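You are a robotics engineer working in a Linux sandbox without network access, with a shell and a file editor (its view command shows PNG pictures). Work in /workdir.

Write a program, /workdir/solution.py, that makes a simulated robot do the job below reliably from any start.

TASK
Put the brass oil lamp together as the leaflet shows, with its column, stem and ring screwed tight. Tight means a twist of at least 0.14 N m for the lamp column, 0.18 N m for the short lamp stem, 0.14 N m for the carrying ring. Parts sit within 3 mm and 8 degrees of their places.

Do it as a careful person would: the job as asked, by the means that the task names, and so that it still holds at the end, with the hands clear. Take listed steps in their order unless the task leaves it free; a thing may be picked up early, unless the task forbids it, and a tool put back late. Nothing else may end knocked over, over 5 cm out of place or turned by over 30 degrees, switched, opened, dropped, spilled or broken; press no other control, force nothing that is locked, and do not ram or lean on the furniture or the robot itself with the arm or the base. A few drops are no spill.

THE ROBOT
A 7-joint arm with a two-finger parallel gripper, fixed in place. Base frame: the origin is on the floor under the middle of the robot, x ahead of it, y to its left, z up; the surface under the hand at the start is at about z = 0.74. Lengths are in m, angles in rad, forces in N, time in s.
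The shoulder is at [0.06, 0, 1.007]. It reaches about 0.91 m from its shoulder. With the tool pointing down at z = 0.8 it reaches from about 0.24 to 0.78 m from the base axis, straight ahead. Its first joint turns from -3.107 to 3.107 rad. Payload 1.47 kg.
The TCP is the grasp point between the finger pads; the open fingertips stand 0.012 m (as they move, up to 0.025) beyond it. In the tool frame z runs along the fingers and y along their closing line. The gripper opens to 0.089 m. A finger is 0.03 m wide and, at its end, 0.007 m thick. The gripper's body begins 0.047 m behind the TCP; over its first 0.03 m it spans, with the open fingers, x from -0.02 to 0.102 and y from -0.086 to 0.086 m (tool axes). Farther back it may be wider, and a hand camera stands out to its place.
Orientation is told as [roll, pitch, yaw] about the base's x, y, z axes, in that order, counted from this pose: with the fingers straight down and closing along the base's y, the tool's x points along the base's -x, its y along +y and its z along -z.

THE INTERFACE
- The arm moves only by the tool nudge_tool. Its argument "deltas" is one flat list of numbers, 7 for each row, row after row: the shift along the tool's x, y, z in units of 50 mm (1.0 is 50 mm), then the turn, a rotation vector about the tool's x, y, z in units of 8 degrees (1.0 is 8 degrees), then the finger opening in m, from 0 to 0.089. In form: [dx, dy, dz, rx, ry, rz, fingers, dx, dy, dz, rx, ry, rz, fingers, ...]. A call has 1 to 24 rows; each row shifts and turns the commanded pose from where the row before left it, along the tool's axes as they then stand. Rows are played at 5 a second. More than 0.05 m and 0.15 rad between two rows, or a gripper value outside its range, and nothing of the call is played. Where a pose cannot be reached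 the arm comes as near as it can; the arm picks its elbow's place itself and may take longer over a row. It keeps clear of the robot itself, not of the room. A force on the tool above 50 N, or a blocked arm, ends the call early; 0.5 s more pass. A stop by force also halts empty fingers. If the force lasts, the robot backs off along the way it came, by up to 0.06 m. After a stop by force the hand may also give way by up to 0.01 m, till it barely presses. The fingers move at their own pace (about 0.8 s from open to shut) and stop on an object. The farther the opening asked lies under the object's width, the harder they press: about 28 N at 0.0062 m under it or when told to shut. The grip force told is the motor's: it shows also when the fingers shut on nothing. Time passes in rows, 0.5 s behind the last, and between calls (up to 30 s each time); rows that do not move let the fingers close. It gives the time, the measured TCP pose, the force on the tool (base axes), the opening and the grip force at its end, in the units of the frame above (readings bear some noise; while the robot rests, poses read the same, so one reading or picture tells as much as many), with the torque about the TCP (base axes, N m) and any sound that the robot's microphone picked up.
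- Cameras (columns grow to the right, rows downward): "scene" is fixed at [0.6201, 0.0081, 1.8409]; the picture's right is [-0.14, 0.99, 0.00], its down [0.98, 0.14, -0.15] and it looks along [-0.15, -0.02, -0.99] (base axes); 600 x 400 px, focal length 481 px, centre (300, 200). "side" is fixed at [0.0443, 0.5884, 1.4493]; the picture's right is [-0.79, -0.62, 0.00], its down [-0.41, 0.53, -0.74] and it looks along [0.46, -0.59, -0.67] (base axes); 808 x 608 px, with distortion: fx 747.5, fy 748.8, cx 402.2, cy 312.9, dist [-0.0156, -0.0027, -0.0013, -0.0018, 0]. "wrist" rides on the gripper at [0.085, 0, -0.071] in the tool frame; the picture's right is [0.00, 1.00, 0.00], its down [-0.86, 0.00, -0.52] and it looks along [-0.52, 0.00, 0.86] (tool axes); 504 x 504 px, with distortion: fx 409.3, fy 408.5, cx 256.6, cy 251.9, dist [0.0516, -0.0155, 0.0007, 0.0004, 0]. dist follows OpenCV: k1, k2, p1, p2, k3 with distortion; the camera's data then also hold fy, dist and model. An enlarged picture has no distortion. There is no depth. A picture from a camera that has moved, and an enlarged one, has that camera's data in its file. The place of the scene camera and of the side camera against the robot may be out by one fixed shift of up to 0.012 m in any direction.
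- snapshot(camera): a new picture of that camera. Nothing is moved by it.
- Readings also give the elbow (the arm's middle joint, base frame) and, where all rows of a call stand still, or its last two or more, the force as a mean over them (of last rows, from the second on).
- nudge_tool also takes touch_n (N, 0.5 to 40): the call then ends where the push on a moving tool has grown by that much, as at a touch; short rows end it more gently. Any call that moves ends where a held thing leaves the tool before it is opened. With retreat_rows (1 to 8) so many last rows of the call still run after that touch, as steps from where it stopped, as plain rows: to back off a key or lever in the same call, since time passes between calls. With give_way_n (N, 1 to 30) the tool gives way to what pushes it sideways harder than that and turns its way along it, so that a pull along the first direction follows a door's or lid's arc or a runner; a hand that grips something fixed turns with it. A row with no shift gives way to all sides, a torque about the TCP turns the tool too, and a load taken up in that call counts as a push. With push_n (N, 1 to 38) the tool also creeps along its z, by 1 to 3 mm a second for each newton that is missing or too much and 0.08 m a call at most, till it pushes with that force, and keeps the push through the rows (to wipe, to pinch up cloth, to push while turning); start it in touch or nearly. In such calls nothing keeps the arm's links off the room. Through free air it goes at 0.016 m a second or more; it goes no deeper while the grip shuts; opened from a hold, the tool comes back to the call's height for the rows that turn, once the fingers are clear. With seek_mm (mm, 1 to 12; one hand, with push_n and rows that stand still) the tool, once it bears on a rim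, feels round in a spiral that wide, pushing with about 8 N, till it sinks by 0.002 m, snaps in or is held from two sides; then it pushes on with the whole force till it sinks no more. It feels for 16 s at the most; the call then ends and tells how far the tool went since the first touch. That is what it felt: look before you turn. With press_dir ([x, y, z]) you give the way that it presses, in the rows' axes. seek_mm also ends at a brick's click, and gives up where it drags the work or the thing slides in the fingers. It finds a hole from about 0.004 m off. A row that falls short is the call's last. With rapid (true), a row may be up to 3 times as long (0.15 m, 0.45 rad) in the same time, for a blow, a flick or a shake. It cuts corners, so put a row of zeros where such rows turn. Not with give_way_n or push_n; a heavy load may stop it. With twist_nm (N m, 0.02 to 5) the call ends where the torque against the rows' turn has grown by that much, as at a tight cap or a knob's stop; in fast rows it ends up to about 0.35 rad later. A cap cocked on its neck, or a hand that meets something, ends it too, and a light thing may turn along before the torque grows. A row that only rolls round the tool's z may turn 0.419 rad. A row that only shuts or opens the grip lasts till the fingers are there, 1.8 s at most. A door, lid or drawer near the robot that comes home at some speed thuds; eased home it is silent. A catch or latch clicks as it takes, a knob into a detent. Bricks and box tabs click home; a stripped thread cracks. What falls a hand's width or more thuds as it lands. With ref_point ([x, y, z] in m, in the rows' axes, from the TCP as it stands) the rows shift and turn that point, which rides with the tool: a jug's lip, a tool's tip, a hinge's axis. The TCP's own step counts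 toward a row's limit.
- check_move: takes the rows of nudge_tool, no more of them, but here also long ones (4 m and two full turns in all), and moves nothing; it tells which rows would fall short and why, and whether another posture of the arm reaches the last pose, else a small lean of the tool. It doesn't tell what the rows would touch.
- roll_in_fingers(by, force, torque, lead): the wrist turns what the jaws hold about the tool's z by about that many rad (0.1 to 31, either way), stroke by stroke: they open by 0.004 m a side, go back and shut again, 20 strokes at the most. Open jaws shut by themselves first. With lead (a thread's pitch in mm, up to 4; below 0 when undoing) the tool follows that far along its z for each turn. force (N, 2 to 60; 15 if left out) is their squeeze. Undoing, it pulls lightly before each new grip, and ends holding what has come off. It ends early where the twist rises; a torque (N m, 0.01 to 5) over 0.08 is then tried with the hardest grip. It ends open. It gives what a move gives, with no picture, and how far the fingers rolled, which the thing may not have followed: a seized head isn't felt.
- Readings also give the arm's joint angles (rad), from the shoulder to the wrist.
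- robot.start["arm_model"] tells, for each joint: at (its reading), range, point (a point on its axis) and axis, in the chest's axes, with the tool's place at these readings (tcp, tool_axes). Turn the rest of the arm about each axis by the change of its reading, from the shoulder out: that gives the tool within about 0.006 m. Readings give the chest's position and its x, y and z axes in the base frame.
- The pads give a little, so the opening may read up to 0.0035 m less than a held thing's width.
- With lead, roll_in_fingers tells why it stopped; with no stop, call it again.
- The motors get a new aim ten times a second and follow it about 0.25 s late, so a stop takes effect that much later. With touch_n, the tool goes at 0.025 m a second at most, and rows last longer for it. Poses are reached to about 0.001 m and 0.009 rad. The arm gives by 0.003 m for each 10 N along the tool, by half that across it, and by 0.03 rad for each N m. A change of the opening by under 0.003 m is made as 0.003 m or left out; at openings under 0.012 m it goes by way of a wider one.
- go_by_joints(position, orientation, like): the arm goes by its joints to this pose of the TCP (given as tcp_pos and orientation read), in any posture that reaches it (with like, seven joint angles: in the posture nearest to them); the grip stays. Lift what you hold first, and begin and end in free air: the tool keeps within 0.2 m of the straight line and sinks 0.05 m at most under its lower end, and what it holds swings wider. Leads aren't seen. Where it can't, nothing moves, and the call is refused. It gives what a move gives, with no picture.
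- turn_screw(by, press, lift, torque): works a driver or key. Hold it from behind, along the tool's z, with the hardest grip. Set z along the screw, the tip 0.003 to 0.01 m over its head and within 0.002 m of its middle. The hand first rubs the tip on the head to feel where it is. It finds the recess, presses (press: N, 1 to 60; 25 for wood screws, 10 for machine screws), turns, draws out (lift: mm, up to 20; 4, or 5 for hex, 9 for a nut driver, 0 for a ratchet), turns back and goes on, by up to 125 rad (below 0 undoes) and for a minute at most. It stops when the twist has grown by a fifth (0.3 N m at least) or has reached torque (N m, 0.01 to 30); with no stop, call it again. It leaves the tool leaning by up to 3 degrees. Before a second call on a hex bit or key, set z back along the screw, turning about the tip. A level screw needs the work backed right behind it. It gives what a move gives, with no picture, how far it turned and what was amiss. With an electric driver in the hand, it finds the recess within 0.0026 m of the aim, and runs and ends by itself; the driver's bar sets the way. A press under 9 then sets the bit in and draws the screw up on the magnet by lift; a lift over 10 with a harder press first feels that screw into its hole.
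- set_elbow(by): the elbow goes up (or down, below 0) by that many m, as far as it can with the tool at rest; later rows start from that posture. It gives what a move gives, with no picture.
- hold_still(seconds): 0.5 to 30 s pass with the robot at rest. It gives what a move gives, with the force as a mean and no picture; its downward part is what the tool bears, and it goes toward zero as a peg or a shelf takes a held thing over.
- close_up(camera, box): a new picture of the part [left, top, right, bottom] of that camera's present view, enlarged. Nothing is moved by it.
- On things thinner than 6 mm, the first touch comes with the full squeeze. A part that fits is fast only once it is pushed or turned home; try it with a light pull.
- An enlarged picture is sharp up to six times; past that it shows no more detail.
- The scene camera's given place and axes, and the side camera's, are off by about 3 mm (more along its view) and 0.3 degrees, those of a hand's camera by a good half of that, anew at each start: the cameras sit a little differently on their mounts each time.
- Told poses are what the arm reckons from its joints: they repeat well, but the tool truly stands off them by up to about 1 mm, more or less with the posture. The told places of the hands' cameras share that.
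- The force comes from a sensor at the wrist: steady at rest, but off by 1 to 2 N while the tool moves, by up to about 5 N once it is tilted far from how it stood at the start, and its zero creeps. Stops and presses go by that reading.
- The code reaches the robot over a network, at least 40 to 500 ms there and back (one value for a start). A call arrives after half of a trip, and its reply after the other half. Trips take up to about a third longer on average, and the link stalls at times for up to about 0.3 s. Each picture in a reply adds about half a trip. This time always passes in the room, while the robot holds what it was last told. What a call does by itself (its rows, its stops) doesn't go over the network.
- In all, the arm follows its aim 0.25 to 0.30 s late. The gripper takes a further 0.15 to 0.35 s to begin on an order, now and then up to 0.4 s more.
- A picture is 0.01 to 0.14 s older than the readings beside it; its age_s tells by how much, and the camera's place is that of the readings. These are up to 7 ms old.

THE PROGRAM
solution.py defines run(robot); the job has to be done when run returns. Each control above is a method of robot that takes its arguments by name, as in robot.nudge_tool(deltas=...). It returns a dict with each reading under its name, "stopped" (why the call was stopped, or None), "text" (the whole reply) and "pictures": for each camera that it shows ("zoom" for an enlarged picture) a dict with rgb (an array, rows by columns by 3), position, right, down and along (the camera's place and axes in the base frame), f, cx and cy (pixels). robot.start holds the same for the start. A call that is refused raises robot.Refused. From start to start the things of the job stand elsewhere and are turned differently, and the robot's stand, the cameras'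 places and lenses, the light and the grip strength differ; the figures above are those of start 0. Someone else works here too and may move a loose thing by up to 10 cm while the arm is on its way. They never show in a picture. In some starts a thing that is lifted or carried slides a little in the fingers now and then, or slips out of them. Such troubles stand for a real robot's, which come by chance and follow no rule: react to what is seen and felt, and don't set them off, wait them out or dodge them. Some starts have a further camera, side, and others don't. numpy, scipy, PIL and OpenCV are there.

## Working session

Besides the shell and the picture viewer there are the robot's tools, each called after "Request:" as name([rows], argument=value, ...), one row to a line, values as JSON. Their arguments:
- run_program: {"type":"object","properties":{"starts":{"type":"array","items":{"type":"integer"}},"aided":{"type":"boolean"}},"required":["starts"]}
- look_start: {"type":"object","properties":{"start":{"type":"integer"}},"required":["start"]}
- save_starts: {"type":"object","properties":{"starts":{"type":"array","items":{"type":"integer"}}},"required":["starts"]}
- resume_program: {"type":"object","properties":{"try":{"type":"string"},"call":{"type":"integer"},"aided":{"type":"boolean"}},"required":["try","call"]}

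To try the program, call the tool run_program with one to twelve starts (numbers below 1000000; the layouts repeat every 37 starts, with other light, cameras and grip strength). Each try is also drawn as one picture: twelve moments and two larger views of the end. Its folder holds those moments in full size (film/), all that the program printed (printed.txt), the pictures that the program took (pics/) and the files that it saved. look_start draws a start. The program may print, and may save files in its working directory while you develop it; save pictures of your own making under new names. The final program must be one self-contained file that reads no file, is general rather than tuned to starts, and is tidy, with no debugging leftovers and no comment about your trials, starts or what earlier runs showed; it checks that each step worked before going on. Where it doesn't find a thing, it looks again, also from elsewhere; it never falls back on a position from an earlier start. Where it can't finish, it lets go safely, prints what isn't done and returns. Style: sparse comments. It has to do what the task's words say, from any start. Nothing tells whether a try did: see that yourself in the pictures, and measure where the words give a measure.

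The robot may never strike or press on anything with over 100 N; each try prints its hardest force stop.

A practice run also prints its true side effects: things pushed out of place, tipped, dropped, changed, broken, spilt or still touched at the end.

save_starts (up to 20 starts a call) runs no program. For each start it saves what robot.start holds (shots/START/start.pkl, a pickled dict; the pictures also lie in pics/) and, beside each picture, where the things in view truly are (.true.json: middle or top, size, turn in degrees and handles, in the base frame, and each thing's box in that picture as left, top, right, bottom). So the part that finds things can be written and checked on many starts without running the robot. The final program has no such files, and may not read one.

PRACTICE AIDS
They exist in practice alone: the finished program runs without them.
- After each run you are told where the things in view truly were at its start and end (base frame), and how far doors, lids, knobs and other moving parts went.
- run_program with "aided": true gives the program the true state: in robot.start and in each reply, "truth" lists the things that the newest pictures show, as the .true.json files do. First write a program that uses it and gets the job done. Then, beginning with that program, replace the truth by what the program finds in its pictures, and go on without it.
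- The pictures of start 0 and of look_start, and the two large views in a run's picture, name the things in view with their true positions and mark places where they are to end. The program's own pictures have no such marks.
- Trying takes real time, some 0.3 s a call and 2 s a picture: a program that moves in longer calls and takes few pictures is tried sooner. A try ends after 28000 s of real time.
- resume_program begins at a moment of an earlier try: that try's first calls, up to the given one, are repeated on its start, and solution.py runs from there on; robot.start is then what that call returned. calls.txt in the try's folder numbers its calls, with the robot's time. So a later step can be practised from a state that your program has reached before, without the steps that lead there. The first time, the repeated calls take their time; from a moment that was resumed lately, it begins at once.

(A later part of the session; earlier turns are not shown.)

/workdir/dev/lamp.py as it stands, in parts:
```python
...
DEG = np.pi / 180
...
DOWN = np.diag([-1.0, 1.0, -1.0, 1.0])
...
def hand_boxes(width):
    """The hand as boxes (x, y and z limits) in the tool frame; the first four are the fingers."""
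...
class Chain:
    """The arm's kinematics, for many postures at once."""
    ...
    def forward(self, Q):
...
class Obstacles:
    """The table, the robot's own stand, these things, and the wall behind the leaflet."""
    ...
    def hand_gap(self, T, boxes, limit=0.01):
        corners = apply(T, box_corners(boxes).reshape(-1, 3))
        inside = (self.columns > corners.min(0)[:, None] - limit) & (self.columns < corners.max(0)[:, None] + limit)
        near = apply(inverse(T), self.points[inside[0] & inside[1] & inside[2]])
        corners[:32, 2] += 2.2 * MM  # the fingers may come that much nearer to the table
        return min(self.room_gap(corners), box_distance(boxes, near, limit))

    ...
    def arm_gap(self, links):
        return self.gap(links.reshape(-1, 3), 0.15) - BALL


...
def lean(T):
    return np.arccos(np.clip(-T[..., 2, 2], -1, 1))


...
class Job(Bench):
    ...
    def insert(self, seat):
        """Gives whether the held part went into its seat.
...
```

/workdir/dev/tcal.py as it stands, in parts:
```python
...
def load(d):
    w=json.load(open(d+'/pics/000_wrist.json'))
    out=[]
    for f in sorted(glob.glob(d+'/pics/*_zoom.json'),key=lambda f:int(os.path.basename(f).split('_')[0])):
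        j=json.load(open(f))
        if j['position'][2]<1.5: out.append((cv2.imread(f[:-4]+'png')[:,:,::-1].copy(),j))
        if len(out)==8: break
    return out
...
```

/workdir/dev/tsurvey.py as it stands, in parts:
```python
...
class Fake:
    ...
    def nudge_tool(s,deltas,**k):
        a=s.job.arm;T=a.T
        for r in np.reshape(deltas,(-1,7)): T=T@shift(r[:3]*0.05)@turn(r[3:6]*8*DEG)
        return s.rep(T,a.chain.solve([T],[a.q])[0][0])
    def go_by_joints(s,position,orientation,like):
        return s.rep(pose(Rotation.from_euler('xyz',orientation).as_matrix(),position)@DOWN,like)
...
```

View /workdir/view/a.png

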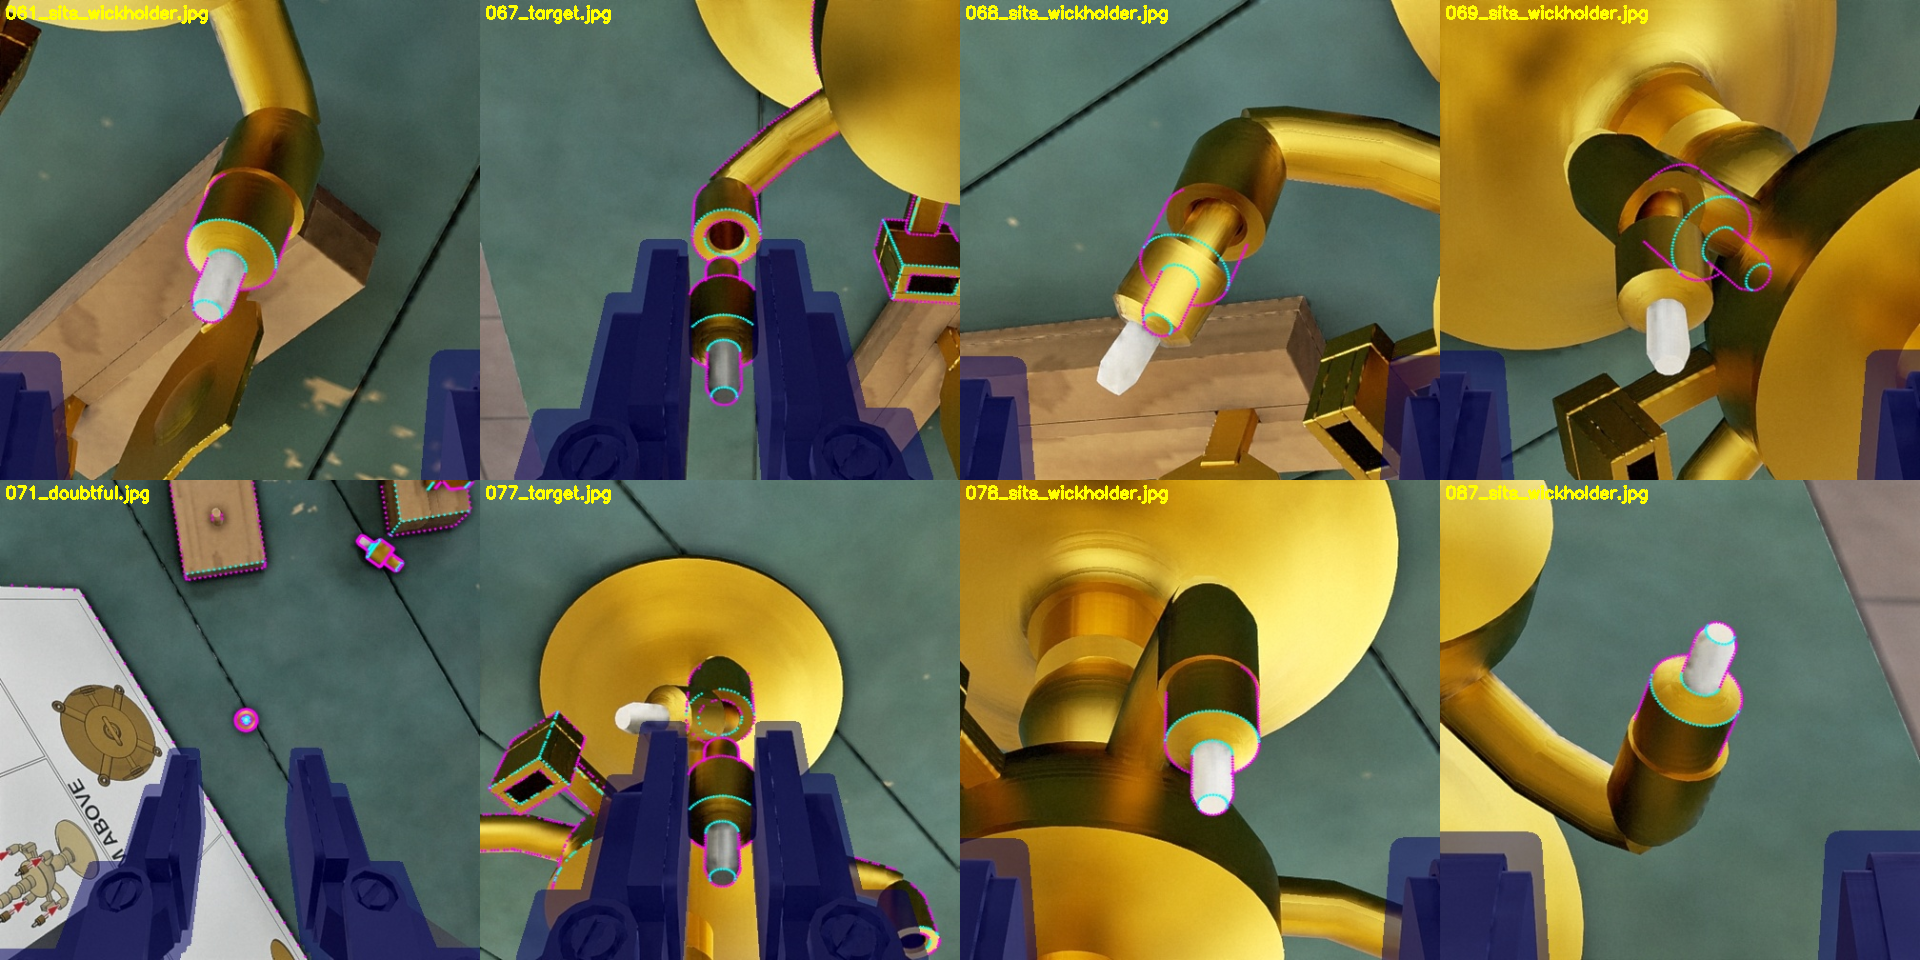

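```bash
cd /workdir; grep -H "NOTE posture" runs/*/trace.txt | cut -c1-220 | tail -60; echo; grep -H "NOTE refused" runs/0[5-9]*/trace.txt | cut -c1-220 | tail -40; ls runs/*/trace.txt | wc -l; cat runs/0[5-9]*/calls.txt | grep -c go_by_joints
```

```text
runs/043_start10/trace.txt: 541.7 c364 NOTE posture [ 0.094 -0.014 -0.428  2.286  0.73   0.623 -1.412] [-0.265 -0.013 -0.066  2.286  0.732  0.624 -1.408] 
runs/043_start11/trace.txt: 872.8 c591 NOTE posture [-0.279 -0.014  0.328  1.724 -0.379  1.871 -2.276] [ 0.077 -0.009 -0.027  1.719 -0.378  1.876 -2.271] 
runs/044_start6/trace.txt: 273.2 c205 NOTE posture [ 0.403  0.037 -0.412  1.878  0.033  0.688 -0.024] [-0.     0.034  0.     1.876  0.001  0.688 -0.002] 
runs/045_start4/trace.txt:  23.5 c18 NOTE posture [-0.791  0.033  0.33   1.941 -0.293  0.965  0.482] [-0.369  0.029 -0.101  1.945 -0.27   0.957  0.467] 
runs/048_start16/trace.txt: 779.4 c540 NOTE posture [ 0.375 -1.463 -0.272  1.663  0.524  2.175 -1.574] [ 0.786 -1.527 -0.017  1.702  0.311  2.014 -1.242] 
runs/048_start7/trace.txt: 216.7 c109 NOTE posture [ 0.541 -0.028 -0.312  2.073 -0.014  1.098 -1.597] [ 0.224 -0.028 -0.     2.074 -0.002  1.098 -1.612] 
runs/048_start7/trace.txt: 219.9 c112 NOTE posture [ 0.541 -0.038 -0.312  2.073 -0.01   1.103 -1.679] [ 0.223 -0.033  0.001  2.067  0.004  1.109 -1.69 ] 
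runs/060_start43/trace.txt:  97.8 c61 NOTE posture [ 0.407  0.035 -0.414  1.88   0.026  0.684 -0.021] [ 0.     0.035 -0.     1.874 -0.001  0.691  0.001] 
runs/060_start43/trace.txt: 326.0 c214 NOTE posture [ 0.302  0.033 -0.305  1.878  0.016  0.689 -0.01 ] [ 0.     0.035 -0.     1.874 -0.001  0.691  0.001] 
runs/060_start43/trace.txt: 409.0 c272 NOTE posture [ 0.405  0.035 -0.408  1.876  0.021  0.693 -0.014] [ 0.     0.035 -0.     1.874 -0.001  0.691  0.001] 
runs/060_start77/trace.txt:  25.2 c18 NOTE posture [-0.799 -0.033  0.271  2.007  0.326  0.99  -0.572] [-0.448 -0.031 -0.073  2.007  0.313  0.986 -0.56 ] 
runs/060_start77/trace.txt:  28.5 c19 NOTE posture [-0.257  0.003  0.66   2.225  0.627  0.557 -1.121] [ 0.455  0.001 -0.05   2.228  0.631  0.552 -1.125] 
runs/061_start20/trace.txt:  23.4 c18 NOTE posture [-0.789  0.035  0.38   1.946  0.222  0.929 -0.396] [-0.439  0.033  0.029  1.945  0.238  0.932 -0.404] 
runs/062_start20/trace.txt:  24.8 c18 NOTE posture [-0.826  0.038  0.424  1.944  0.22   0.929 -0.391] [-0.462  0.034  0.051  1.945  0.24   0.935 -0.404] 
runs/062_start22/trace.txt: 320.3 c197 NOTE posture [ 0.415  0.04  -0.421  1.873  0.03   0.695 -0.023] [ 0.     0.035 -0.     1.875 -0.001  0.689  0.001] 
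runs/062_start44/trace.txt: 252.2 c131 NOTE posture [ 0.538 -0.028 -0.314  2.072 -0.002  1.1   -1.614] [ 0.222 -0.027  0.     2.072  0.002  1.099 -1.616] 
runs/063_start61/trace.txt:  26.0 c18 NOTE posture [-0.843 -0.028  0.34   2.007  0.319  0.974 -0.541] [-0.465 -0.026 -0.032  2.005  0.307  0.972 -0.533] 
runs/063_start61/trace.txt:  29.2 c19 NOTE posture [-0.281  0.012  0.737  2.225  0.602  0.522 -1.061] [ 0.49   0.01  -0.034  2.225  0.611  0.524 -1.065] 
runs/063_start78/trace.txt:  25.6 c18 NOTE posture [-0.81   0.035  0.353  1.939 -0.291  0.963  0.487] [-0.378  0.031 -0.091  1.942 -0.268  0.956  0.465] 
runs/073_start123/trace.txt: 756.0 c445 NOTE posture [-0.562  0.028  0.384  1.932 -0.012  1.185  1.785] [-0.183  0.022 -0.001  1.938 -0.004  1.181  1.782] 
runs/073_start97/trace.txt: 687.9 c386 NOTE posture [ 1.004  0.007  0.414  1.824 -0.325  1.503  2.552] [ 1.466  0.007 -0.053  1.824 -0.321  1.502  2.553] 
runs/086_start403/trace.txt:  27.2 c18 NOTE posture [-0.761  0.049  0.274  1.946  0.021  0.885 -0.052] [-0.442  0.045 -0.052  1.948  0.044  0.88  -0.071] 
runs/087_start411/trace.txt:  29.9 c18 NOTE posture [-0.824  0.019  0.34   1.96  -0.274  0.948  0.452] [-0.397  0.018 -0.088  1.962 -0.265  0.944  0.45 ] 
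runs/087_start414/trace.txt: 232.7 c129 NOTE posture [ 0.539 -0.028 -0.316  2.07  -0.01   1.105 -1.604] [ 0.221 -0.027 -0.     2.07  -0.002  1.103 -1.611] 
runs/087_start417/trace.txt: 594.0 c390 NOTE posture [ 0.258 -0.764  0.185  2.19   2.246 -1.173  1.745] [ 0.202 -1.305  0.044  2.573 -0.835  1.124 -1.655] 
runs/087_start419/trace.txt: 618.4 c439 NOTE posture [-0.543  0.03   0.36   1.934 -0.014  1.185  1.785] [-0.185  0.029 -0.001  1.929 -0.003  1.19   1.778] 
runs/087_start422/trace.txt: 280.4 c164 NOTE posture [-0.276 -0.021 -0.304  2.051 -0.002  1.112  2.297] [-0.579 -0.023  0.     2.053  0.002  1.11   2.293] 
runs/087_start422/trace.txt: 425.3 c250 NOTE posture [-0.396  0.056 -0.264  1.794  0.112  1.162 -1.356] [-0.703  0.05   0.053  1.799  0.09   1.155 -1.343] 

runs/058_start42/trace.txt: 131.2 c85 NOTE refused [ 0.051  0.419  0.281  2.197 -0.688  0.208 -2.18 ] [ 0.268 -0.04   0.116  2.279 -0.63  -0.354 -2.505] 2 
runs/058_start42/trace.txt: 676.0 c448 NOTE refused [ 1.243  0.623 -0.728  1.14   0.564  0.836 -2.808] [0.472 0.354 0.042 0.899 0.186 1.715 0.657] 2 
runs/058_start42/trace.txt: 676.0 c448 NOTE refused [ 1.243  0.623 -0.728  1.14   0.564  0.836 -2.808] [ 0.857  0.489 -0.343  1.019  0.375  1.276 -1.075] 1 
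runs/058_start42/trace.txt: 823.2 c568 NOTE refused [ 0.099  0.646 -0.052  0.986  0.04   1.265  2.485] [ 0.795  0.208  0.001  1.356  0.006  1.333 -1.944] 2 
runs/059_start40/trace.txt:1130.1 c583 NOTE refused [ 1.131  0.754  0.035  1.21  -0.038  1.073 -0.534] [ 1.124  0.85  -0.066  1.217 -0.985  2.169  2.352] 2 
runs/060_start53/trace.txt: 412.0 c269 NOTE refused [-0.874  1.19  -0.01   0.429 -0.012  1.382  0.4  ] [-0.904  0.455  0.065  1.736  0.75   2.428 -2.57 ] 2 
runs/060_start53/trace.txt: 412.0 c269 NOTE refused [-0.874  1.19  -0.01   0.429 -0.012  1.382  0.4  ] [-0.889  0.822  0.028  1.082  0.369  1.905 -1.085] 1 
runs/060_start53/trace.txt: 677.0 c457 NOTE refused [-0.237 -0.721 -0.272  2.684 -0.18   1.178 -1.278] [-0.019 -1.199  0.041  2.492 -0.786  1.184 -1.372] 2 
runs/060_start77/trace.txt: 124.2 c70 NOTE refused [0.276 1.019 0.045 0.761 0.059 1.361 0.089] [-0.037  0.599  0.048  1.874  1.457  2.121 -2.515] 2 
runs/060_start77/trace.txt: 507.8 c260 NOTE refused [0.288 1.115 0.051 0.761 0.295 0.63  2.503] [ 0.943  0.354  0.108  1.94  -0.782  0.987 -0.697] 2 
runs/060_start77/trace.txt: 507.8 c260 NOTE refused [0.288 1.115 0.051 0.761 0.295 0.63  2.503] [ 0.615  0.734  0.08   1.35  -0.244  0.809  0.903] 1 
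runs/062_start48/trace.txt: 144.3 c70 NOTE refused [-0.131  0.536 -0.031  1.555 -0.182  1.087 -0.773] [ 0.048  0.75  -0.001  1.493 -0.797  1.96   2.605] 2 
runs/063_start57/trace.txt: 391.3 c216 NOTE refused [ 0.564 -0.305 -0.168  2.478  0.204 -0.318 -0.026] [ 0.367  0.217 -0.065  1.916  0.662  0.861 -1.12 ] 2 
runs/063_start58/trace.txt: 736.1 c493 NOTE refused [ 0.175  0.075 -0.072  1.611  0.033  1.005  2.452] [ 0.873 -0.401  0.     1.907  0.001  1.196 -2.132] 2 
runs/063_start60/trace.txt: 383.3 c209 NOTE refused [0.161 0.52  0.    1.367 0.112 1.15  1.988] [ 0.907  0.35  -0.033  1.778 -1.23   1.86  -0.721] 2 
runs/063_start75/trace.txt: 286.8 c183 NOTE refused [-1.051  0.873  0.185  1.084  0.349  0.831 -1.571] [-0.823  0.669 -0.002  1.109  0.585  2.123  0.651] 2 
runs/073_start112/trace.txt: 280.3 c174 NOTE refused [-1.059  0.866  0.195  1.086  0.358  0.829 -1.581] [-0.818  0.672 -0.002  1.096  0.581  2.125  0.651] 2 
runs/073_start116/trace.txt: 772.4 c544 NOTE refused [ 0.106  0.634 -0.063  1.009  0.042  1.255  2.487] [ 0.695  0.126  0.001  1.479  0.01   1.288 -1.779] 2 
runs/073_start96/trace.txt: 399.1 c248 NOTE refused [-0.749  0.916 -0.051  0.904 -0.169  1.346 -0.377] [-0.709  0.742 -0.     1.214  0.445  2.754 -2.226] 2 
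runs/073_start97/trace.txt: 466.9 c264 NOTE refused [ 0.     0.761 -0.002  1.026 -0.084  0.853 -1.206] [0.581 0.151 0.066 1.974 0.224 0.935 2.382] 2 
runs/073_start97/trace.txt: 878.5 c522 NOTE refused [-0.061  0.667 -0.037  0.962  0.028  1.271  2.302] [ 0.464 -0.194  0.002  1.903  0.008  1.179 -1.71 ] 2 
runs/076_start30/trace.txt:  98.3 c65 NOTE refused [ 0.274  1.117 -0.468  0.719 -0.419  0.372  1.328] [ 0.496  0.054  0.019  2.346  1.607  0.849 -2.324] 2 
runs/083_start379/trace.txt: 682.2 c431 NOTE refused [ 0.529  0.792  0.082  1.395  1.639  0.583 -2.122] [ 0.667 -0.299  0.008  2.565 -1.349  1.044  2.268] 2 
runs/083_start389/trace.txt:  69.0 c46 NOTE refused [-0.161  0.463 -0.08   1.979  0.951  0.763  1.121] [-0.571  0.444  0.124  1.992  0.662  1.528 -2.59 ] 2 
runs/086_start403/trace.txt: 365.0 c212 NOTE refused [ 0.374  0.436 -0.087  1.169  0.044  0.244 -2.232] [ 0.192  0.452 -0.034  1.507  0.75   0.979 -0.75 ] 2 
runs/086_start403/trace.txt: 871.4 c519 NOTE refused [ 0.012  0.314 -0.04   1.592  0.129  0.833  2.571] [ 0.708 -0.076 -0.032  1.78  -0.156  1.105 -2.015] 2 
runs/086_start408/trace.txt: 285.1 c175 NOTE refused [-1.052  0.876  0.19   1.077  0.347  0.829 -1.58 ] [-0.822  0.654 -0.004  1.129  0.581  2.114  0.642] 2 
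runs/086_start410/trace.txt: 109.7 c61 NOTE refused [ 0.206  0.955  0.077  0.897  0.201  1.236 -0.009] [-0.046  0.536  0.05   1.978  1.526  2.074 -2.561] 2 
runs/086_start410/trace.txt: 362.2 c196 NOTE refused [ 0.576  0.946 -0.024  0.63   0.002  1.288  0.632] [ 1.035  0.535 -0.051  1.475 -1.228  1.907  2.311] 2 
runs/087_start412/trace.txt: 688.4 c461 NOTE refused [ 0.792  0.901  0.038  0.965 -0.154  1.009 -2.515] [0.453 0.555 0.034 1.176 0.154 1.23  1.888] 2 
runs/087_start412/trace.txt: 688.4 c461 NOTE refused [ 0.792  0.901  0.038  0.965 -0.154  1.009 -2.515] [ 0.623  0.728  0.036  1.07   0.     1.119 -0.314] 1 
runs/087_start412/trace.txt: 692.8 c463 NOTE refused [ 0.613  0.728  0.052  1.073 -0.005  1.117 -0.314] [0.453 0.555 0.034 1.176 0.154 1.23  1.888] 1 
runs/087_start412/trace.txt: 767.6 c526 NOTE refused [ 0.099  0.648 -0.061  0.981  0.052  1.269  2.494] [ 0.698  0.129  0.001  1.472  0.004  1.293 -1.772] 2 
runs/087_start420/trace.txt:  66.6 c45 NOTE refused [-0.705  0.136  0.042  2.388  0.328  1.143  0.358] [-0.783  0.902 -0.027  1.217  0.688  1.848 -2.487] 2 
107
14022
```

```bash
cd /workdir; cat dev/dbg.py; cat dev/build.py; ls dev; python3 - <<'E'
import pickle,glob
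s=pickle.load(open(glob.glob('shots/*/start.pkl')[0],'rb'))
print(s['arm_model'])
E
```

```text
import os, pickle, time
np.set_printoptions(precision=3, suppress=True, linewidth=200)
_J = {'n': 0, 'job': None}
def _fmt(x):
    if isinstance(x, (float, np.floating)): return '%.4g' % x
    if isinstance(x, (list, tuple)) and x and all(isinstance(v, (float, np.floating)) for v in x): return str(np.array(x))
    return str(x)
def trace(*a, pic=None, things=(), job=None):
    if job is not None:
        _J['job'] = job; return
    j = _J['job']
    if j is None: return
    tag = ''
    if pic is not None:
        _J['n'] += 1; tag = '#%d' % _J['n']
        os.makedirs('dbg', exist_ok=True)
        im = (255 * (pic.rgb[:, :, ::-1] / 255.) ** 0.8).astype(np.uint8)
        im[pic.seen == 0] = im[pic.seen == 0] // 2 + np.array([50, 0, 0], np.uint8)
        for t in things:
            c = edge_clues(pic, t, list(things) + [o for o in j.things if o.kind != t.kind or np.linalg.norm(o.centre - t.centre) > 0.02], 1.5 * MM)
            if c:
                for u, r in zip(pic.project(c[0]), c[2]):
                    cv2.circle(im, (int(u[0] * 8), int(u[1] * 8)), 6, (255, 0, 255) if r else (255, 255, 0), -1, cv2.LINE_AA, 3)
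        cv2.imwrite('dbg/%03d_%s.jpg' % (_J['n'], '_'.join(str(x).replace(' ', '') for x in a[:2] if isinstance(x, str))), im)
        if pic.tool is not None:
            pickle.dump(dict(jpg=cv2.imencode('.png', pic.rgb)[1], C=pic.C, f=pic.f, middle=pic.middle, seen=np.packbits(pic.seen), tool=pic.tool,
                             shown=[(t.kind, t.T) for t in things], all=[(t.kind, t.T, t.fitted) for t in j.things]), open('dbg/%03d.pkl' % _J['n'], 'wb'))
    print('%6.1f c%d' % (j.arm.reply['time_s'], _J.get('calls', 0)), ' '.join(_fmt(x) for x in a), tag, file=open('trace.txt', 'a'), flush=True)
class _Counted:
    def __init__(s, r): s.__dict__['r'] = r
    def __getattr__(s, n):
        v = getattr(s.r, n)
        if n in ('start', 'Refused'): return v
        def call(**k):
            out = v(**k); _J['calls'] = _J.get('calls', 0) + 1; return out
        return call
_step = Job.step
def _saving(self):
    a = self.arm
    robot, a.robot = a.robot, None
    cams, a.cameras = a.cameras, {k: dict(v, rgb=np.zeros(v['rgb'].shape[:2] + (0,), np.uint8)) for k, v in a.cameras.items()}
    shapes = [t.shape for t in self.things]
    for t in self.things: t.shape = None
    enc = lambda o: None if o is None else dict(o.__dict__)
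    pickle.dump(dict(things=[enc(t) for t in self.things], arm={k: v for k, v in a.__dict__.items() if k not in ('things', 'chain', 'held')}, chain=enc(a.chain),
                     held=self.things.index(a.held) if a.held else None, grasp=self.grasp and {k: v for k, v in self.grasp.__dict__.items() if k != 'seat'},
                     vetted=[i for i, t in enumerate(self.things) if t in self.vetted], rest=dict({k: v for k, v in self.__dict__.items() if k not in ('things', 'arm', 'grasp', 'vetted')}, refuted=[]), calls=_J.get('calls', 0), n=_J['n']), open('state_%d.pkl' % _J.get('calls', 0), 'wb'))
    for t, s in zip(self.things, shapes): t.shape = s
    a.robot, a.cameras = robot, cams
    trace('--')
    return _step(self)
Job.step = _saving
def _restore(path, robot):
    S = pickle.load(open(path, 'rb'))
    def make(c, d):
        o = c.__new__(c); o.__dict__.update(d); return o
    job = make(Job, S['rest']); job.things = [make(Thing, dict(d, shape=SHAPES[d['kind']])) for d in S['things']]
    job.vetted = [job.things[i] for i in S.get('vetted', [])]
    job.grasp = S['grasp'] and make(Grasp, S['grasp'])
    job.arm = make(Arm, dict(S['arm'], things=job.things, chain=make(Chain, S['chain']), robot=robot, held=None if S['held'] is None else job.things[S['held']]))
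    _J['calls'], _J['n'] = S['calls'], S['n']
    job.__dict__.setdefault('site', None)
    return job
_run = run
def run(robot):
    robot = _Counted(robot)
    if robot.start['time_s'] < 0.5: return _run(robot)
    _off = lambda p: abs(np.subtract(pickle.load(open(p, 'rb'))['arm']['reply']['joint angles'], robot.start['joint angles'])).sum()
    job = _restore(min(open('/workdir/dev/resume.txt').read().split(), key=_off), robot)
    trace(job=job)
    job.__dict__.setdefault('inspected', False); job.arm.__dict__.setdefault('shunned', [])
    if os.path.exists('/workdir/dev/hook.py'): exec(open("/workdir/dev/hook.py").read(), globals(), dict(job=job))
    _t0 = job.arm.reply['time_s']
    print(job.work())
import glob,sys
src=''.join(open(f).read() for f in sorted(glob.glob('/workdir/src/*.py')))
open('/workdir/dev/lamp.py','w').write(src+'\ndef trace(*a,**k): pass\n')
if len(sys.argv)>1:
    if sys.argv[1]=='final': out=''.join(l for l in src.splitlines(True) if '#DBG' not in l).rstrip()+'\n'
    else: out=src.rstrip()+'\n\n'+open(sys.argv[1]).read()
    open('/workdir/solution.py','w').write(out)
__pycache__
armfit.py
boards.py
build.py
bundle.py
collect.py
dbg.py
dbgf.py
dbgf3.py
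dl.py
ends.py
ev.sh
ex.py
faults.py
faults2.py
faults3.py
found0.pkl
found1.pkl
found13.pkl
found14.pkl
found3.pkl
found4.pkl
found9.pkl
geo.pkl
grid.py
holdset.py
hook.py
l.sh
lamp.py
leaf.py
log.sh
margins.py
params.pkl
resume.txt
sheet.py
show.py
st.py
sub.py
summ.py
t1.py
t10.py
t2.py
t3.py
t4.py
t5.py
t6.py
t7.py
t8.py
t9.py
tcal.py
tfit.py
thold.py
tmp
tplan.py
tscene.py
tsurvey.py
viz.py
{'at': [0.67282, 0.03944, 0.0473, 1.89909, -0.00209, 1.20323, -2.42077], 'range': [[-3.05433, 3.05433], [-2.02458, 2.05949], [-3.05433, 3.05433], [-0.05236, 3.15905], [-3.05433, 3.05433], [-1.65806, 3.10669], [-3.05433, 3.05433]], 'point': [[0.06, 0.0, 0.0], [0.06, 0.0, 0.0], [0.069, 0.0072, 0.2928], [0.1085, 0.0418, 0.2907], [0.3696, 0.271, 0.2399], [0.3696, 0.271, 0.2399], [0.4267, 0.3211, 0.1429]], 'axis': [[0.0, 0.0, 1.0], [-0.6232, 0.7821, 0.0], [0.0308, 0.0245, 0.9992], [-0.6594, 0.7518, 0.0019], [0.7011, 0.6158, -0.3595], [-0.66, 0.7513, -0.0001], [0.0, -0.0002, -1.0]], 'slides': [False, False, False, False, False, False, False], 'tcp': [0.4267, 0.3211, -0.0069], 'tool_axes': [[-1.0, 0.0, 0.0], [0.0, 1.0, -0.0002], [0.0, -0.0002, -1.0]]}
```

```bash
cd /workdir; head -12 runs/087_start417/calls.txt; cat > dev/tmp/exp1.py <<'E'
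np.set_printoptions(precision=3, suppress=True, linewidth=200)
def trace(*a, **k): pass
def run(robot):
    import pickle
    S = pickle.load(open('/workdir/runs/087_start417/state_389.pkl', 'rb'))
    chain = Chain.__new__(Chain); chain.__dict__.update(S['chain'])
    now = [np.array(robot.start['joint angles'])]
    def go(q, tag=''):
        q = np.array(q, float)
        goal = chain.forward(q)[0][0]
        ang = Rotation.from_matrix((goal @ DOWN)[:3, :3]).as_euler('xyz')
        try:
            r = robot.go_by_joints(position=goal[:3, 3].tolist(), orientation=ang.tolist(), like=q.tolist())
            now[0] = np.array(r['joint angles'])
            print(tag, 'want', q, 'got', now[0], 'diff %.2f' % abs(now[0] - q).max(), 'tcp', r['tcp_pos'], 'elbow', r['elbow'], r['stopped'])
        except robot.Refused as e:
            print(tag, 'want', q, 'REFUSED', e)
    print(now[0])
    home = [0.0, -0.6, 0, 1.6, 0, 1.3, -1.7]
    for _ in range(3): robot.nudge_tool(deltas=[0, 0, -1, 0, 0, 0, 0.03] * 2)
    go(home, 'home')
    want = np.array([0.202, -1.305, 0.044, 2.573, -0.835, 1.124, -1.655])
    for q2, q4 in ((-0.9, 2.2), (-1.1, 2.4), (-1.2, 2.5), (-1.305, 2.573), (-1.4, 2.573), (-1.305, 2.3), (-1.305, 2.0), (-1.5, 2.0)):
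        q = want.copy(); q[1], q[3] = q2, q4
        go(q)
        if abs(now[0] - q).max() > 0.5: go(home, 'home')
E
python3 dev/build.py dev/tmp/exp1.py; python3 - <<'E'
import sys; sys.path.insert(0,'/workdir/dev')
from lamp import *
import pickle
np.set_printoptions(precision=3, suppress=True, linewidth=200)
S = pickle.load(open('/workdir/runs/087_start417/state_389.pkl', 'rb'))
chain = Chain.__new__(Chain); chain.__dict__.update(S['chain'])
q0=np.array(S['arm']['reply']['joint angles']); print(q0)
want = np.array([0.202, -1.305, 0.044, 2.573, -0.835, 1.124, -1.655])
for q in list(np.linspace(q0,want,6))+[[0.0, -0.6, 0, 1.6, 0, 1.3, -1.7]]:
    T,ax,pv=chain.forward(q)
    print(T[0,:3,3],T[0,:3,2],'elbow',pv[0,3],'wrist',pv[0,4])
E
```

```text
1 1.1 s nudge_tool
2 1.2 s close_up
3 1.3 s close_up
4 1.5 s close_up
5 1.7 s close_up
6 2.8 s nudge_tool
7 6.6 s go_by_joints
8 6.7 s close_up
9 6.9 s close_up
10 7.0 s close_up
11 7.2 s close_up
12 9.7 s go_by_joints
[-0.3   -0.611 -0.003  2.641 -0.002  1.117 -1.854]
[ 0.338 -0.087  0.948] [-0.005  0.001 -1.   ] elbow [-0.06   0.037  1.277] wrist [ 0.266 -0.065  1.195]
[ 0.349 -0.089  0.997] [ 0.116 -0.181 -0.977] elbow [-0.098  0.032  1.257] wrist [ 0.245 -0.035  1.228]
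[ 0.356 -0.088  1.054] [ 0.271 -0.333 -0.903] elbow [-0.133  0.02   1.233] wrist [ 0.216 -0.011  1.256]
[ 0.356 -0.084  1.116] [ 0.439 -0.444 -0.781] elbow [-0.164  0.001  1.204] wrist [0.179 0.008 1.28 ]
[ 0.345 -0.08   1.181] [ 0.597 -0.513 -0.616] elbow [-0.188 -0.023  1.171] wrist [0.137 0.018 1.298]
[ 0.322 -0.077  1.247] [ 0.725 -0.546 -0.42 ] elbow [-0.204 -0.052  1.135] wrist [0.091 0.02  1.311]
[0.419 0.    1.421] [ 0.746  0.    -0.666] elbow [-0.062  0.     1.279] wrist [0.184 0.    1.529]
```

Request:
resume_program(try="087_start417", call=1)

```text
start 417: the program ran to its end; ended at 20 s after 12 calls; force stops 0; side effects: none; picture: runs/088_start417/film.png
truly, at the start (base frame, m): lamp foot middle [0.397, -0.039, 0.762], turned 4.0 degrees; four-beaked oil font middle [0.393, 0.146, 0.758], turned 96.0 degrees; wick holder middle [0.649, -0.05, 0.758], turned -141.0 degrees; wick holder middle [0.454, 0.275, 0.758], turned -91.0 degrees; wick holder middle [0.646, -0.147, 0.758], turned -62.0 degrees; wick holder middle [0.588, -0.095, 0.758], turned 69.0 degrees; font lid middle [0.366, 0.326, 0.75], turned 171.0 degrees; lamp shade middle [0.451, -0.227, 0.793], turned -112.0 degrees; lamp shade middle [0.418, -0.311, 0.793], turned -111.0 degrees; lamp column middle [0.531, -0.204, 0.755], turned 123.0 degrees; short lamp stem middle [0.478, -0.385, 0.754], turned 93.0 degrees; carrying ring middle [0.559, -0.265, 0.755], turned -78.0 degrees; shade block middle [0.435, -0.269, 0.751], turned -111.0 degrees; peg board middle [0.564, -0.353, 0.751], turned -111.0 degrees; leaflet middle [0.796, -0.081, 0.873], turned -88.0 degrees
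truly, at the end (base frame, m): lamp foot middle [0.397, -0.039, 0.762], turned 4.0 degrees; four-beaked oil font middle [0.393, 0.146, 0.758], turned 96.0 degrees; wick holder middle [0.649, -0.05, 0.758], turned -141.0 degrees; wick holder middle [0.454, 0.275, 0.758], turned -91.0 degrees; wick holder middle [0.646, -0.147, 0.758], turned -62.0 degrees; wick holder middle [0.588, -0.095, 0.758], turned 69.0 degrees; font lid middle [0.366, 0.326, 0.75], turned 171.0 degrees; lamp shade middle [0.451, -0.227, 0.793], turned -112.0 degrees; lamp shade middle [0.418, -0.311, 0.793], turned -111.0 degrees; lamp column middle [0.531, -0.204, 0.755], turned 123.0 degrees; short lamp stem middle [0.478, -0.385, 0.754], turned 93.0 degrees; carrying ring middle [0.559, -0.265, 0.755], turned -78.0 degrees
[-0.737 -0.248  0.241  2.007  0.059  1.375  2.627]
home want [ 0.  -0.6  0.   1.6  0.   1.3 -1.7] got [ 0.045 -0.597 -0.019  1.593 -0.03   1.307 -1.677] diff 0.04 tcp [0.4187, -0.0006, 1.4214] elbow [-0.0611, -0.007, 1.2791] None
 want [ 0.202 -0.9    0.044  2.2   -0.835  1.124 -1.655] got [ 0.201 -0.902  0.045  2.203 -0.836  1.124 -1.658] diff 0.00 tcp [0.3963, -0.0548, 1.3251] elbow [-0.134, -0.0371, 1.2301] None
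 want [ 0.202 -1.1    0.044  2.4   -0.835  1.124 -1.655] got [ 0.215 -1.101  0.042  2.402 -0.845  1.131 -1.649] diff 0.01 tcp [0.3567, -0.0657, 1.2816] elbow [-0.1728, -0.049, 1.1861] None
 want [ 0.202 -1.2    0.044  2.5   -0.835  1.124 -1.655] got [ 0.225 -1.204  0.035  2.501 -0.848  1.134 -1.649] diff 0.02 tcp [0.3397, -0.0718, 1.2575] elbow [-0.1889, -0.0548, 1.161] None
 want [ 0.202 -1.305  0.044  2.573 -0.835  1.124 -1.655] got [ 0.213 -1.306  0.042  2.573 -0.84   1.133 -1.651] diff 0.01 tcp [0.322, -0.0767, 1.2469] elbow [-0.2029, -0.0548, 1.1341] None
 want [ 0.202 -1.4    0.044  2.573 -0.835  1.124 -1.655] got [ 0.218 -1.396  0.044  2.567 -0.84   1.138 -1.649] diff 0.02 tcp [0.2985, -0.0811, 1.2691] elbow [-0.2131, -0.058, 1.1089] None
 want [ 0.202 -1.305  0.044  2.3   -0.835  1.124 -1.655] got [ 0.202 -1.3    0.045  2.295 -0.834  1.127 -1.653] diff 0.00 tcp [0.2746, -0.0808, 1.3805] elbow [-0.2031, -0.0511, 1.1359] None
 want [ 0.202 -1.305  0.044  2.    -0.835  1.124 -1.655] REFUSED it found no way there; nothing moved
 want [ 0.202 -1.5    0.044  2.    -0.835  1.124 -1.655] got [ 0.197 -1.501  0.042  2.005 -0.834  1.117 -1.655] diff 0.01 tcp [0.0888, -0.1155, 1.5155] elbow [-0.2228, -0.054, 1.0799] None
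```

```bash
cd /workdir; cat > dev/tmp/exp2.py <<'E'
np.set_printoptions(precision=3, suppress=True, linewidth=200)
def trace(*a, **k): pass
def run(robot):
    import pickle
    S = pickle.load(open('/workdir/runs/087_start417/state_389.pkl', 'rb'))
    chain = Chain.__new__(Chain); chain.__dict__.update(S['chain'])
    obstacles = Obstacles([])
    now = [np.array(robot.start['joint angles'])]
    log = []
    def go(q):
        q = np.array(q, float)
        goal = chain.forward(q)[0][0]
        ang = Rotation.from_matrix((goal @ DOWN)[:3, :3]).as_euler('xyz')
        before = now[0]
        try:
            r = robot.go_by_joints(position=goal[:3, 3].tolist(), orientation=ang.tolist(), like=q.tolist())
            now[0] = np.array(r['joint angles'])
            log.append((before, q, now[0], r['stopped']))
            return r['stopped']
        except robot.Refused as e:
            log.append((before, q, None, str(e)))
    def fine(Q):
        T, _, pivots = chain.forward(Q)
        p = T[:, :3, 3]
        links = chain.links(Q)
        return ((p[:, 2] > 1.12).all() and (p[:, 2] < 1.5).all() and (np.linalg.norm(p[:, :2], axis=1) < 0.58).all() and (p[:, 0] > 0.28).all()
                and (abs(p[:, 1]) < 0.33).all() and links[..., 2].min() > 1.05 and obstacles.arm_gap(links) > 0.04
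                and all(obstacles.hand_gap(t, hand_boxes(0.03), 0.06) > 0.05 for t in T))
    for _ in range(3): robot.nudge_tool(deltas=[0, 0, -1, 0, 0, 0, 0.03] * 2)
    go([0.0, -0.6, 0, 1.6, 0, 1.0, -1.7])
    rng = np.random.default_rng(1)
    low, high = np.array([-1.2, -1.4, -0.4, 0.7, -1.6, -0.4, -2.8]), np.array([1.2, 0.6, 0.4, 2.7, 1.6, 2.4, 2.8])
    for n in range(700):
        share = rng.choice([0.25, 0.5, 1.0])
        for _ in range(20000):
            q = rng.uniform(low, high)
            if abs(now[0][4]) < 1.8: q = now[0] + share * (q - now[0])
            Q = np.linspace(now[0], q, 15)
            T = chain.forward(Q)[0]
            path = T[:, :3, 3]
            if lean(T[-1]) > 80 * DEG or path[-1, 2] < 1.14: continue
            if np.linalg.norm(path - np.linspace(path[0], path[-1], 15), axis=1).max() > 0.15 or path[:, 2].min() < min(path[0, 2], path[-1, 2]) - 0.035: continue
            if fine(Q[1:]): break
        else:
            print('stuck', now[0]); break
        if go(q): print('stopped'); break
        if n % 20 == 0: pickle.dump(log, open('log.pkl', 'wb'))
    pickle.dump(log, open('log.pkl', 'wb'))
    print(len(log), sum(l[2] is None for l in log), sum(l[2] is not None and abs(l[2] - l[1]).max() > 0.8 for l in log))
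E
python3 dev/build.py dev/tmp/exp2.py
```

```text
(no output)
```

Request:
resume_program(try="087_start417", call=1)

```text
start 417: the program ran to its end; ended at 170 s after 66 calls; force stops 0; side effects: none; picture: runs/089_start417/film.png
truly, at the start (base frame, m): lamp foot middle [0.397, -0.039, 0.762], turned 4.0 degrees; four-beaked oil font middle [0.393, 0.146, 0.758], turned 96.0 degrees; wick holder middle [0.649, -0.05, 0.758], turned -141.0 degrees; wick holder middle [0.454, 0.275, 0.758], turned -91.0 degrees; wick holder middle [0.646, -0.147, 0.758], turned -62.0 degrees; wick holder middle [0.588, -0.095, 0.758], turned 69.0 degrees; font lid middle [0.366, 0.326, 0.75], turned 171.0 degrees; lamp shade middle [0.451, -0.227, 0.793], turned -112.0 degrees; lamp shade middle [0.418, -0.311, 0.793], turned -111.0 degrees; lamp column middle [0.531, -0.204, 0.755], turned 123.0 degrees; short lamp stem middle [0.478, -0.385, 0.754], turned 93.0 degrees; carrying ring middle [0.559, -0.265, 0.755], turned -78.0 degrees; shade block middle [0.435, -0.269, 0.751], turned -111.0 degrees; peg board middle [0.564, -0.353, 0.751], turned -111.0 degrees; leaflet middle [0.796, -0.081, 0.873], turned -88.0 degrees
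truly, at the end (base frame, m): lamp foot middle [0.397, -0.039, 0.762], turned 4.0 degrees; four-beaked oil font middle [0.393, 0.146, 0.758], turned 96.0 degrees; wick holder middle [0.649, -0.05, 0.758], turned -141.0 degrees; wick holder middle [0.454, 0.275, 0.758], turned -91.0 degrees; wick holder middle [0.646, -0.147, 0.758], turned -62.0 degrees; wick holder middle [0.588, -0.095, 0.758], turned 69.0 degrees; font lid middle [0.366, 0.326, 0.75], turned 171.0 degrees; lamp shade middle [0.451, -0.227, 0.793], turned -112.0 degrees; lamp shade middle [0.418, -0.311, 0.793], turned -111.0 degrees; lamp column middle [0.531, -0.204, 0.755], turned 123.0 degrees; short lamp stem middle [0.478, -0.385, 0.754], turned 93.0 degrees; carrying ring middle [0.559, -0.265, 0.755], turned -78.0 degrees
stuck [-1.037 -0.763  1.082  1.379 -3.025 -0.798 -0.339]
63 0 1
```

```bash
cd /workdir; cat > dev/tmp/rdlog.py <<'E'
import sys; sys.path.insert(0,'/workdir/dev')
from lamp import *
import pickle
np.set_printoptions(precision=2, suppress=True, linewidth=220)
S = pickle.load(open('/workdir/runs/087_start417/state_389.pkl', 'rb'))
chain = Chain.__new__(Chain); chain.__dict__.update(S['chain'])
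log=sum((pickle.load(open(p,'rb')) for p in sys.argv[2:]),[])
thr=float(sys.argv[1])
for a,w,g,m in log:
    d=np.inf if g is None else abs(g-w).max()
    if d>thr:
        pv=chain.forward(w)[2][0]
        print(a,'->',w,'got',g,'%.2f'%d,'wrist r %.3f'%np.hypot(*(pv[4]-pv[0])[:2]), 'step %.2f'%abs(w-a).max())
E
python3 dev/tmp/rdlog.py 0.05 runs/089_start417/log.pkl
```

```text
[ 1.07 -0.59 -0.13  2.4  -1.19  1.63 -1.75] -> [-0.48  0.23 -0.03  1.25 -0.68  2.25  2.59] got [-0.42  0.23 -0.11  1.24 -0.67  2.25  2.57] 0.08 wrist r 0.451 step 4.34
[-0.15 -0.55 -0.08  1.79  0.87  1.43 -0.84] -> [-0.26  0.02  0.14  1.33  0.14  1.52 -1.72] got [-0.19  0.02  0.07  1.33  0.14  1.52 -1.72] 0.07 wrist r 0.375 step 0.88
[ 0.99 -0.17 -0.01  0.84 -0.4   2.01 -1.1 ] -> [ 0.79  0.06  0.02  1.07 -0.84  1.57 -1.69] got [ 0.87  0.07 -0.07  1.06 -0.83  1.58 -1.69] 0.09 wrist r 0.346 step 0.58
[ 0.87  0.07 -0.07  1.06 -0.83  1.58 -1.69] -> [ 0.72  0.02  0.09  1.16 -0.85  1.63  0.44] got [ 0.87  0.02 -0.06  1.16 -0.85  1.63  0.44] 0.15 wrist r 0.345 step 2.13
[-0.29 -0.43  0.14  2.29 -1.44  0.68  0.67] -> [-0.79 -0.41  0.13  1.87  0.76  0.54 -2.8 ] got [-0.72 -0.41  0.08  1.88  0.72  0.52 -2.78] 0.07 wrist r 0.266 step 3.47
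[-0.21 -0.16 -0.02  1.65 -0.09  1.58  1.35] -> [-0.08 -0.24 -0.15  1.56  0.47  1.55  1.13] got [-0.14 -0.24 -0.1   1.56  0.49  1.55  1.12] 0.06 wrist r 0.295 step 0.56
[-0.35 -0.53 -0.16  2.15  1.12  0.56  1.67] -> [ 0.01 -0.   -0.08  1.02  1.06  2.24 -1.49] got [ 0.07 -0.   -0.14  1.03  1.06  2.24 -1.49] 0.06 wrist r 0.304 step 3.15
[ 0.07 -0.   -0.14  1.03  1.06  2.24 -1.49] -> [ 0.13 -0.19 -0.16  1.37  1.    1.99 -0.95] got [ 0.05 -0.19 -0.1   1.38  1.01  2.   -0.96] 0.08 wrist r 0.286 step 0.54
[ 0.58 -0.3  -0.16  1.88  0.15  1.14 -1.08] -> [ 1.18 -0.7   0.05  1.81 -1.08  1.67  1.14] got [ 1.1  -0.71  0.07  1.82 -1.04  1.62  1.12] 0.08 wrist r 0.124 step 2.22
[ 1.1  -0.71  0.07  1.82 -1.04  1.62  1.12] -> [ 0.77 -0.7   0.02  1.73 -1.15  1.42  1.05] got [ 0.71 -0.7   0.04  1.74 -1.11  1.39  1.04] 0.06 wrist r 0.106 step 0.33
[-0.13 -0.68 -0.14  2.41 -0.72  0.42  2.16] -> [ 0.09 -0.61 -0.17  2.11 -0.51  0.55  2.3 ] got [ 0.05 -0.61 -0.14  2.11 -0.46  0.55  2.27] 0.05 wrist r 0.215 step 0.30
[ 0.05 -0.61 -0.14  2.11 -0.46  0.55  2.27] -> [-1.09 -0.2   0.35  1.19  0.41  2.17 -0.64] got [-1.03 -0.19  0.31  1.2   0.4   2.16 -0.63] 0.06 wrist r 0.249 step 2.91
[ 0.43 -0.65 -0.33  1.62  0.51  1.63  0.89] -> [ 0.61 -0.46  0.18  2.03 -1.25  0.94 -2.63] got [-1.04 -0.76  1.08  1.38 -3.02 -0.8  -0.34] 2.29 wrist r 0.262 step 3.52
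```

```bash
cd /workdir; python3 - <<'E'
s=open('dev/tmp/exp2.py').read()
s=s.replace("""        share = rng.choice([0.25, 0.5, 1.0])
""","""        share = rng.choice([0.25, 0.5, 1.0])
        for k in range(30):
            if abs(now[0][4]) < 1.8 and abs(now[0][2]) < 0.9 and now[0][5] > -0.5: break
            go([rng.uniform(-0.4, 0.4), rng.uniform(-0.7, -0.3), 0, rng.uniform(1.5, 1.8), 0, rng.uniform(0.3, 1.2), rng.uniform(-2.5, 2.5)])
            log[-1] = (*log[-1][:3], 'back')
""").replace("default_rng(1)","default_rng(2)").replace("print('stuck', now[0]); break","print('stuck', now[0]); q = np.array([0.0, -0.6, 0, 1.6, 0, 1.0, rng.uniform(-2, 2)])").replace('range(700)','range(1200)')
open('dev/tmp/exp2.py','w').write(s)
E
python3 dev/build.py dev/tmp/exp2.py
```

```text
(no output)
```

Request:
resume_program(try="087_start417", call=1)

```text
start 417: the program ran to its end; ended at 2770 s after 1209 calls; force stops 0; side effects: none; picture: runs/090_start417/film.png
truly, at the start (base frame, m): lamp foot middle [0.397, -0.039, 0.762], turned 4.0 degrees; four-beaked oil font middle [0.393, 0.146, 0.758], turned 96.0 degrees; wick holder middle [0.649, -0.05, 0.758], turned -141.0 degrees; wick holder middle [0.454, 0.275, 0.758], turned -91.0 degrees; wick holder middle [0.646, -0.147, 0.758], turned -62.0 degrees; wick holder middle [0.588, -0.095, 0.758], turned 69.0 degrees; font lid middle [0.366, 0.326, 0.75], turned 171.0 degrees; lamp shade middle [0.451, -0.227, 0.793], turned -112.0 degrees; lamp shade middle [0.418, -0.311, 0.793], turned -111.0 degrees; lamp column middle [0.531, -0.204, 0.755], turned 123.0 degrees; short lamp stem middle [0.478, -0.385, 0.754], turned 93.0 degrees; carrying ring middle [0.559, -0.265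, 0.755], turned -78.0 degrees; shade block middle [0.435, -0.269, 0.751], turned -111.0 degrees; peg board middle [0.564, -0.353, 0.751], turned -111.0 degrees; leaflet middle [0.796, -0.081, 0.873], turned -88.0 degrees
truly, at the end (base frame, m): lamp foot middle [0.397, -0.039, 0.762], turned 4.0 degrees; four-beaked oil font middle [0.393, 0.146, 0.758], turned 96.0 degrees; wick holder middle [0.649, -0.05, 0.758], turned -141.0 degrees; wick holder middle [0.454, 0.275, 0.758], turned -91.0 degrees; wick holder middle [0.646, -0.147, 0.758], turned -62.0 degrees; wick holder middle [0.588, -0.095, 0.758], turned 69.0 degrees; font lid middle [0.366, 0.326, 0.75], turned 171.0 degrees; lamp shade middle [0.451, -0.227, 0.793], turned -112.0 degrees; lamp shade middle [0.418, -0.311, 0.793], turned -111.0 degrees; lamp column middle [0.531, -0.204, 0.755], turned 123.0 degrees; short lamp stem middle [0.478, -0.385, 0.754], turned 93.0 degrees; carrying ring middle [0.559, -0.265, 0.755], turned -78.0 degrees
stuck [-0.243 -0.681 -0.01   1.557 -0.033  0.421 -1.07 ]
stuck [ 2.051 -0.972 -0.45   1.754 -1.559  1.431  0.962]
stuck [-0.766 -0.651  0.136  2.204  0.923  0.459 -0.895]
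stuck [ 0.26  -0.529 -0.005  1.63  -0.019  0.501 -1.765]
stuck [-0.356 -0.597  0.017  1.724  0.031  0.651  1.497]
1206 8 10
```

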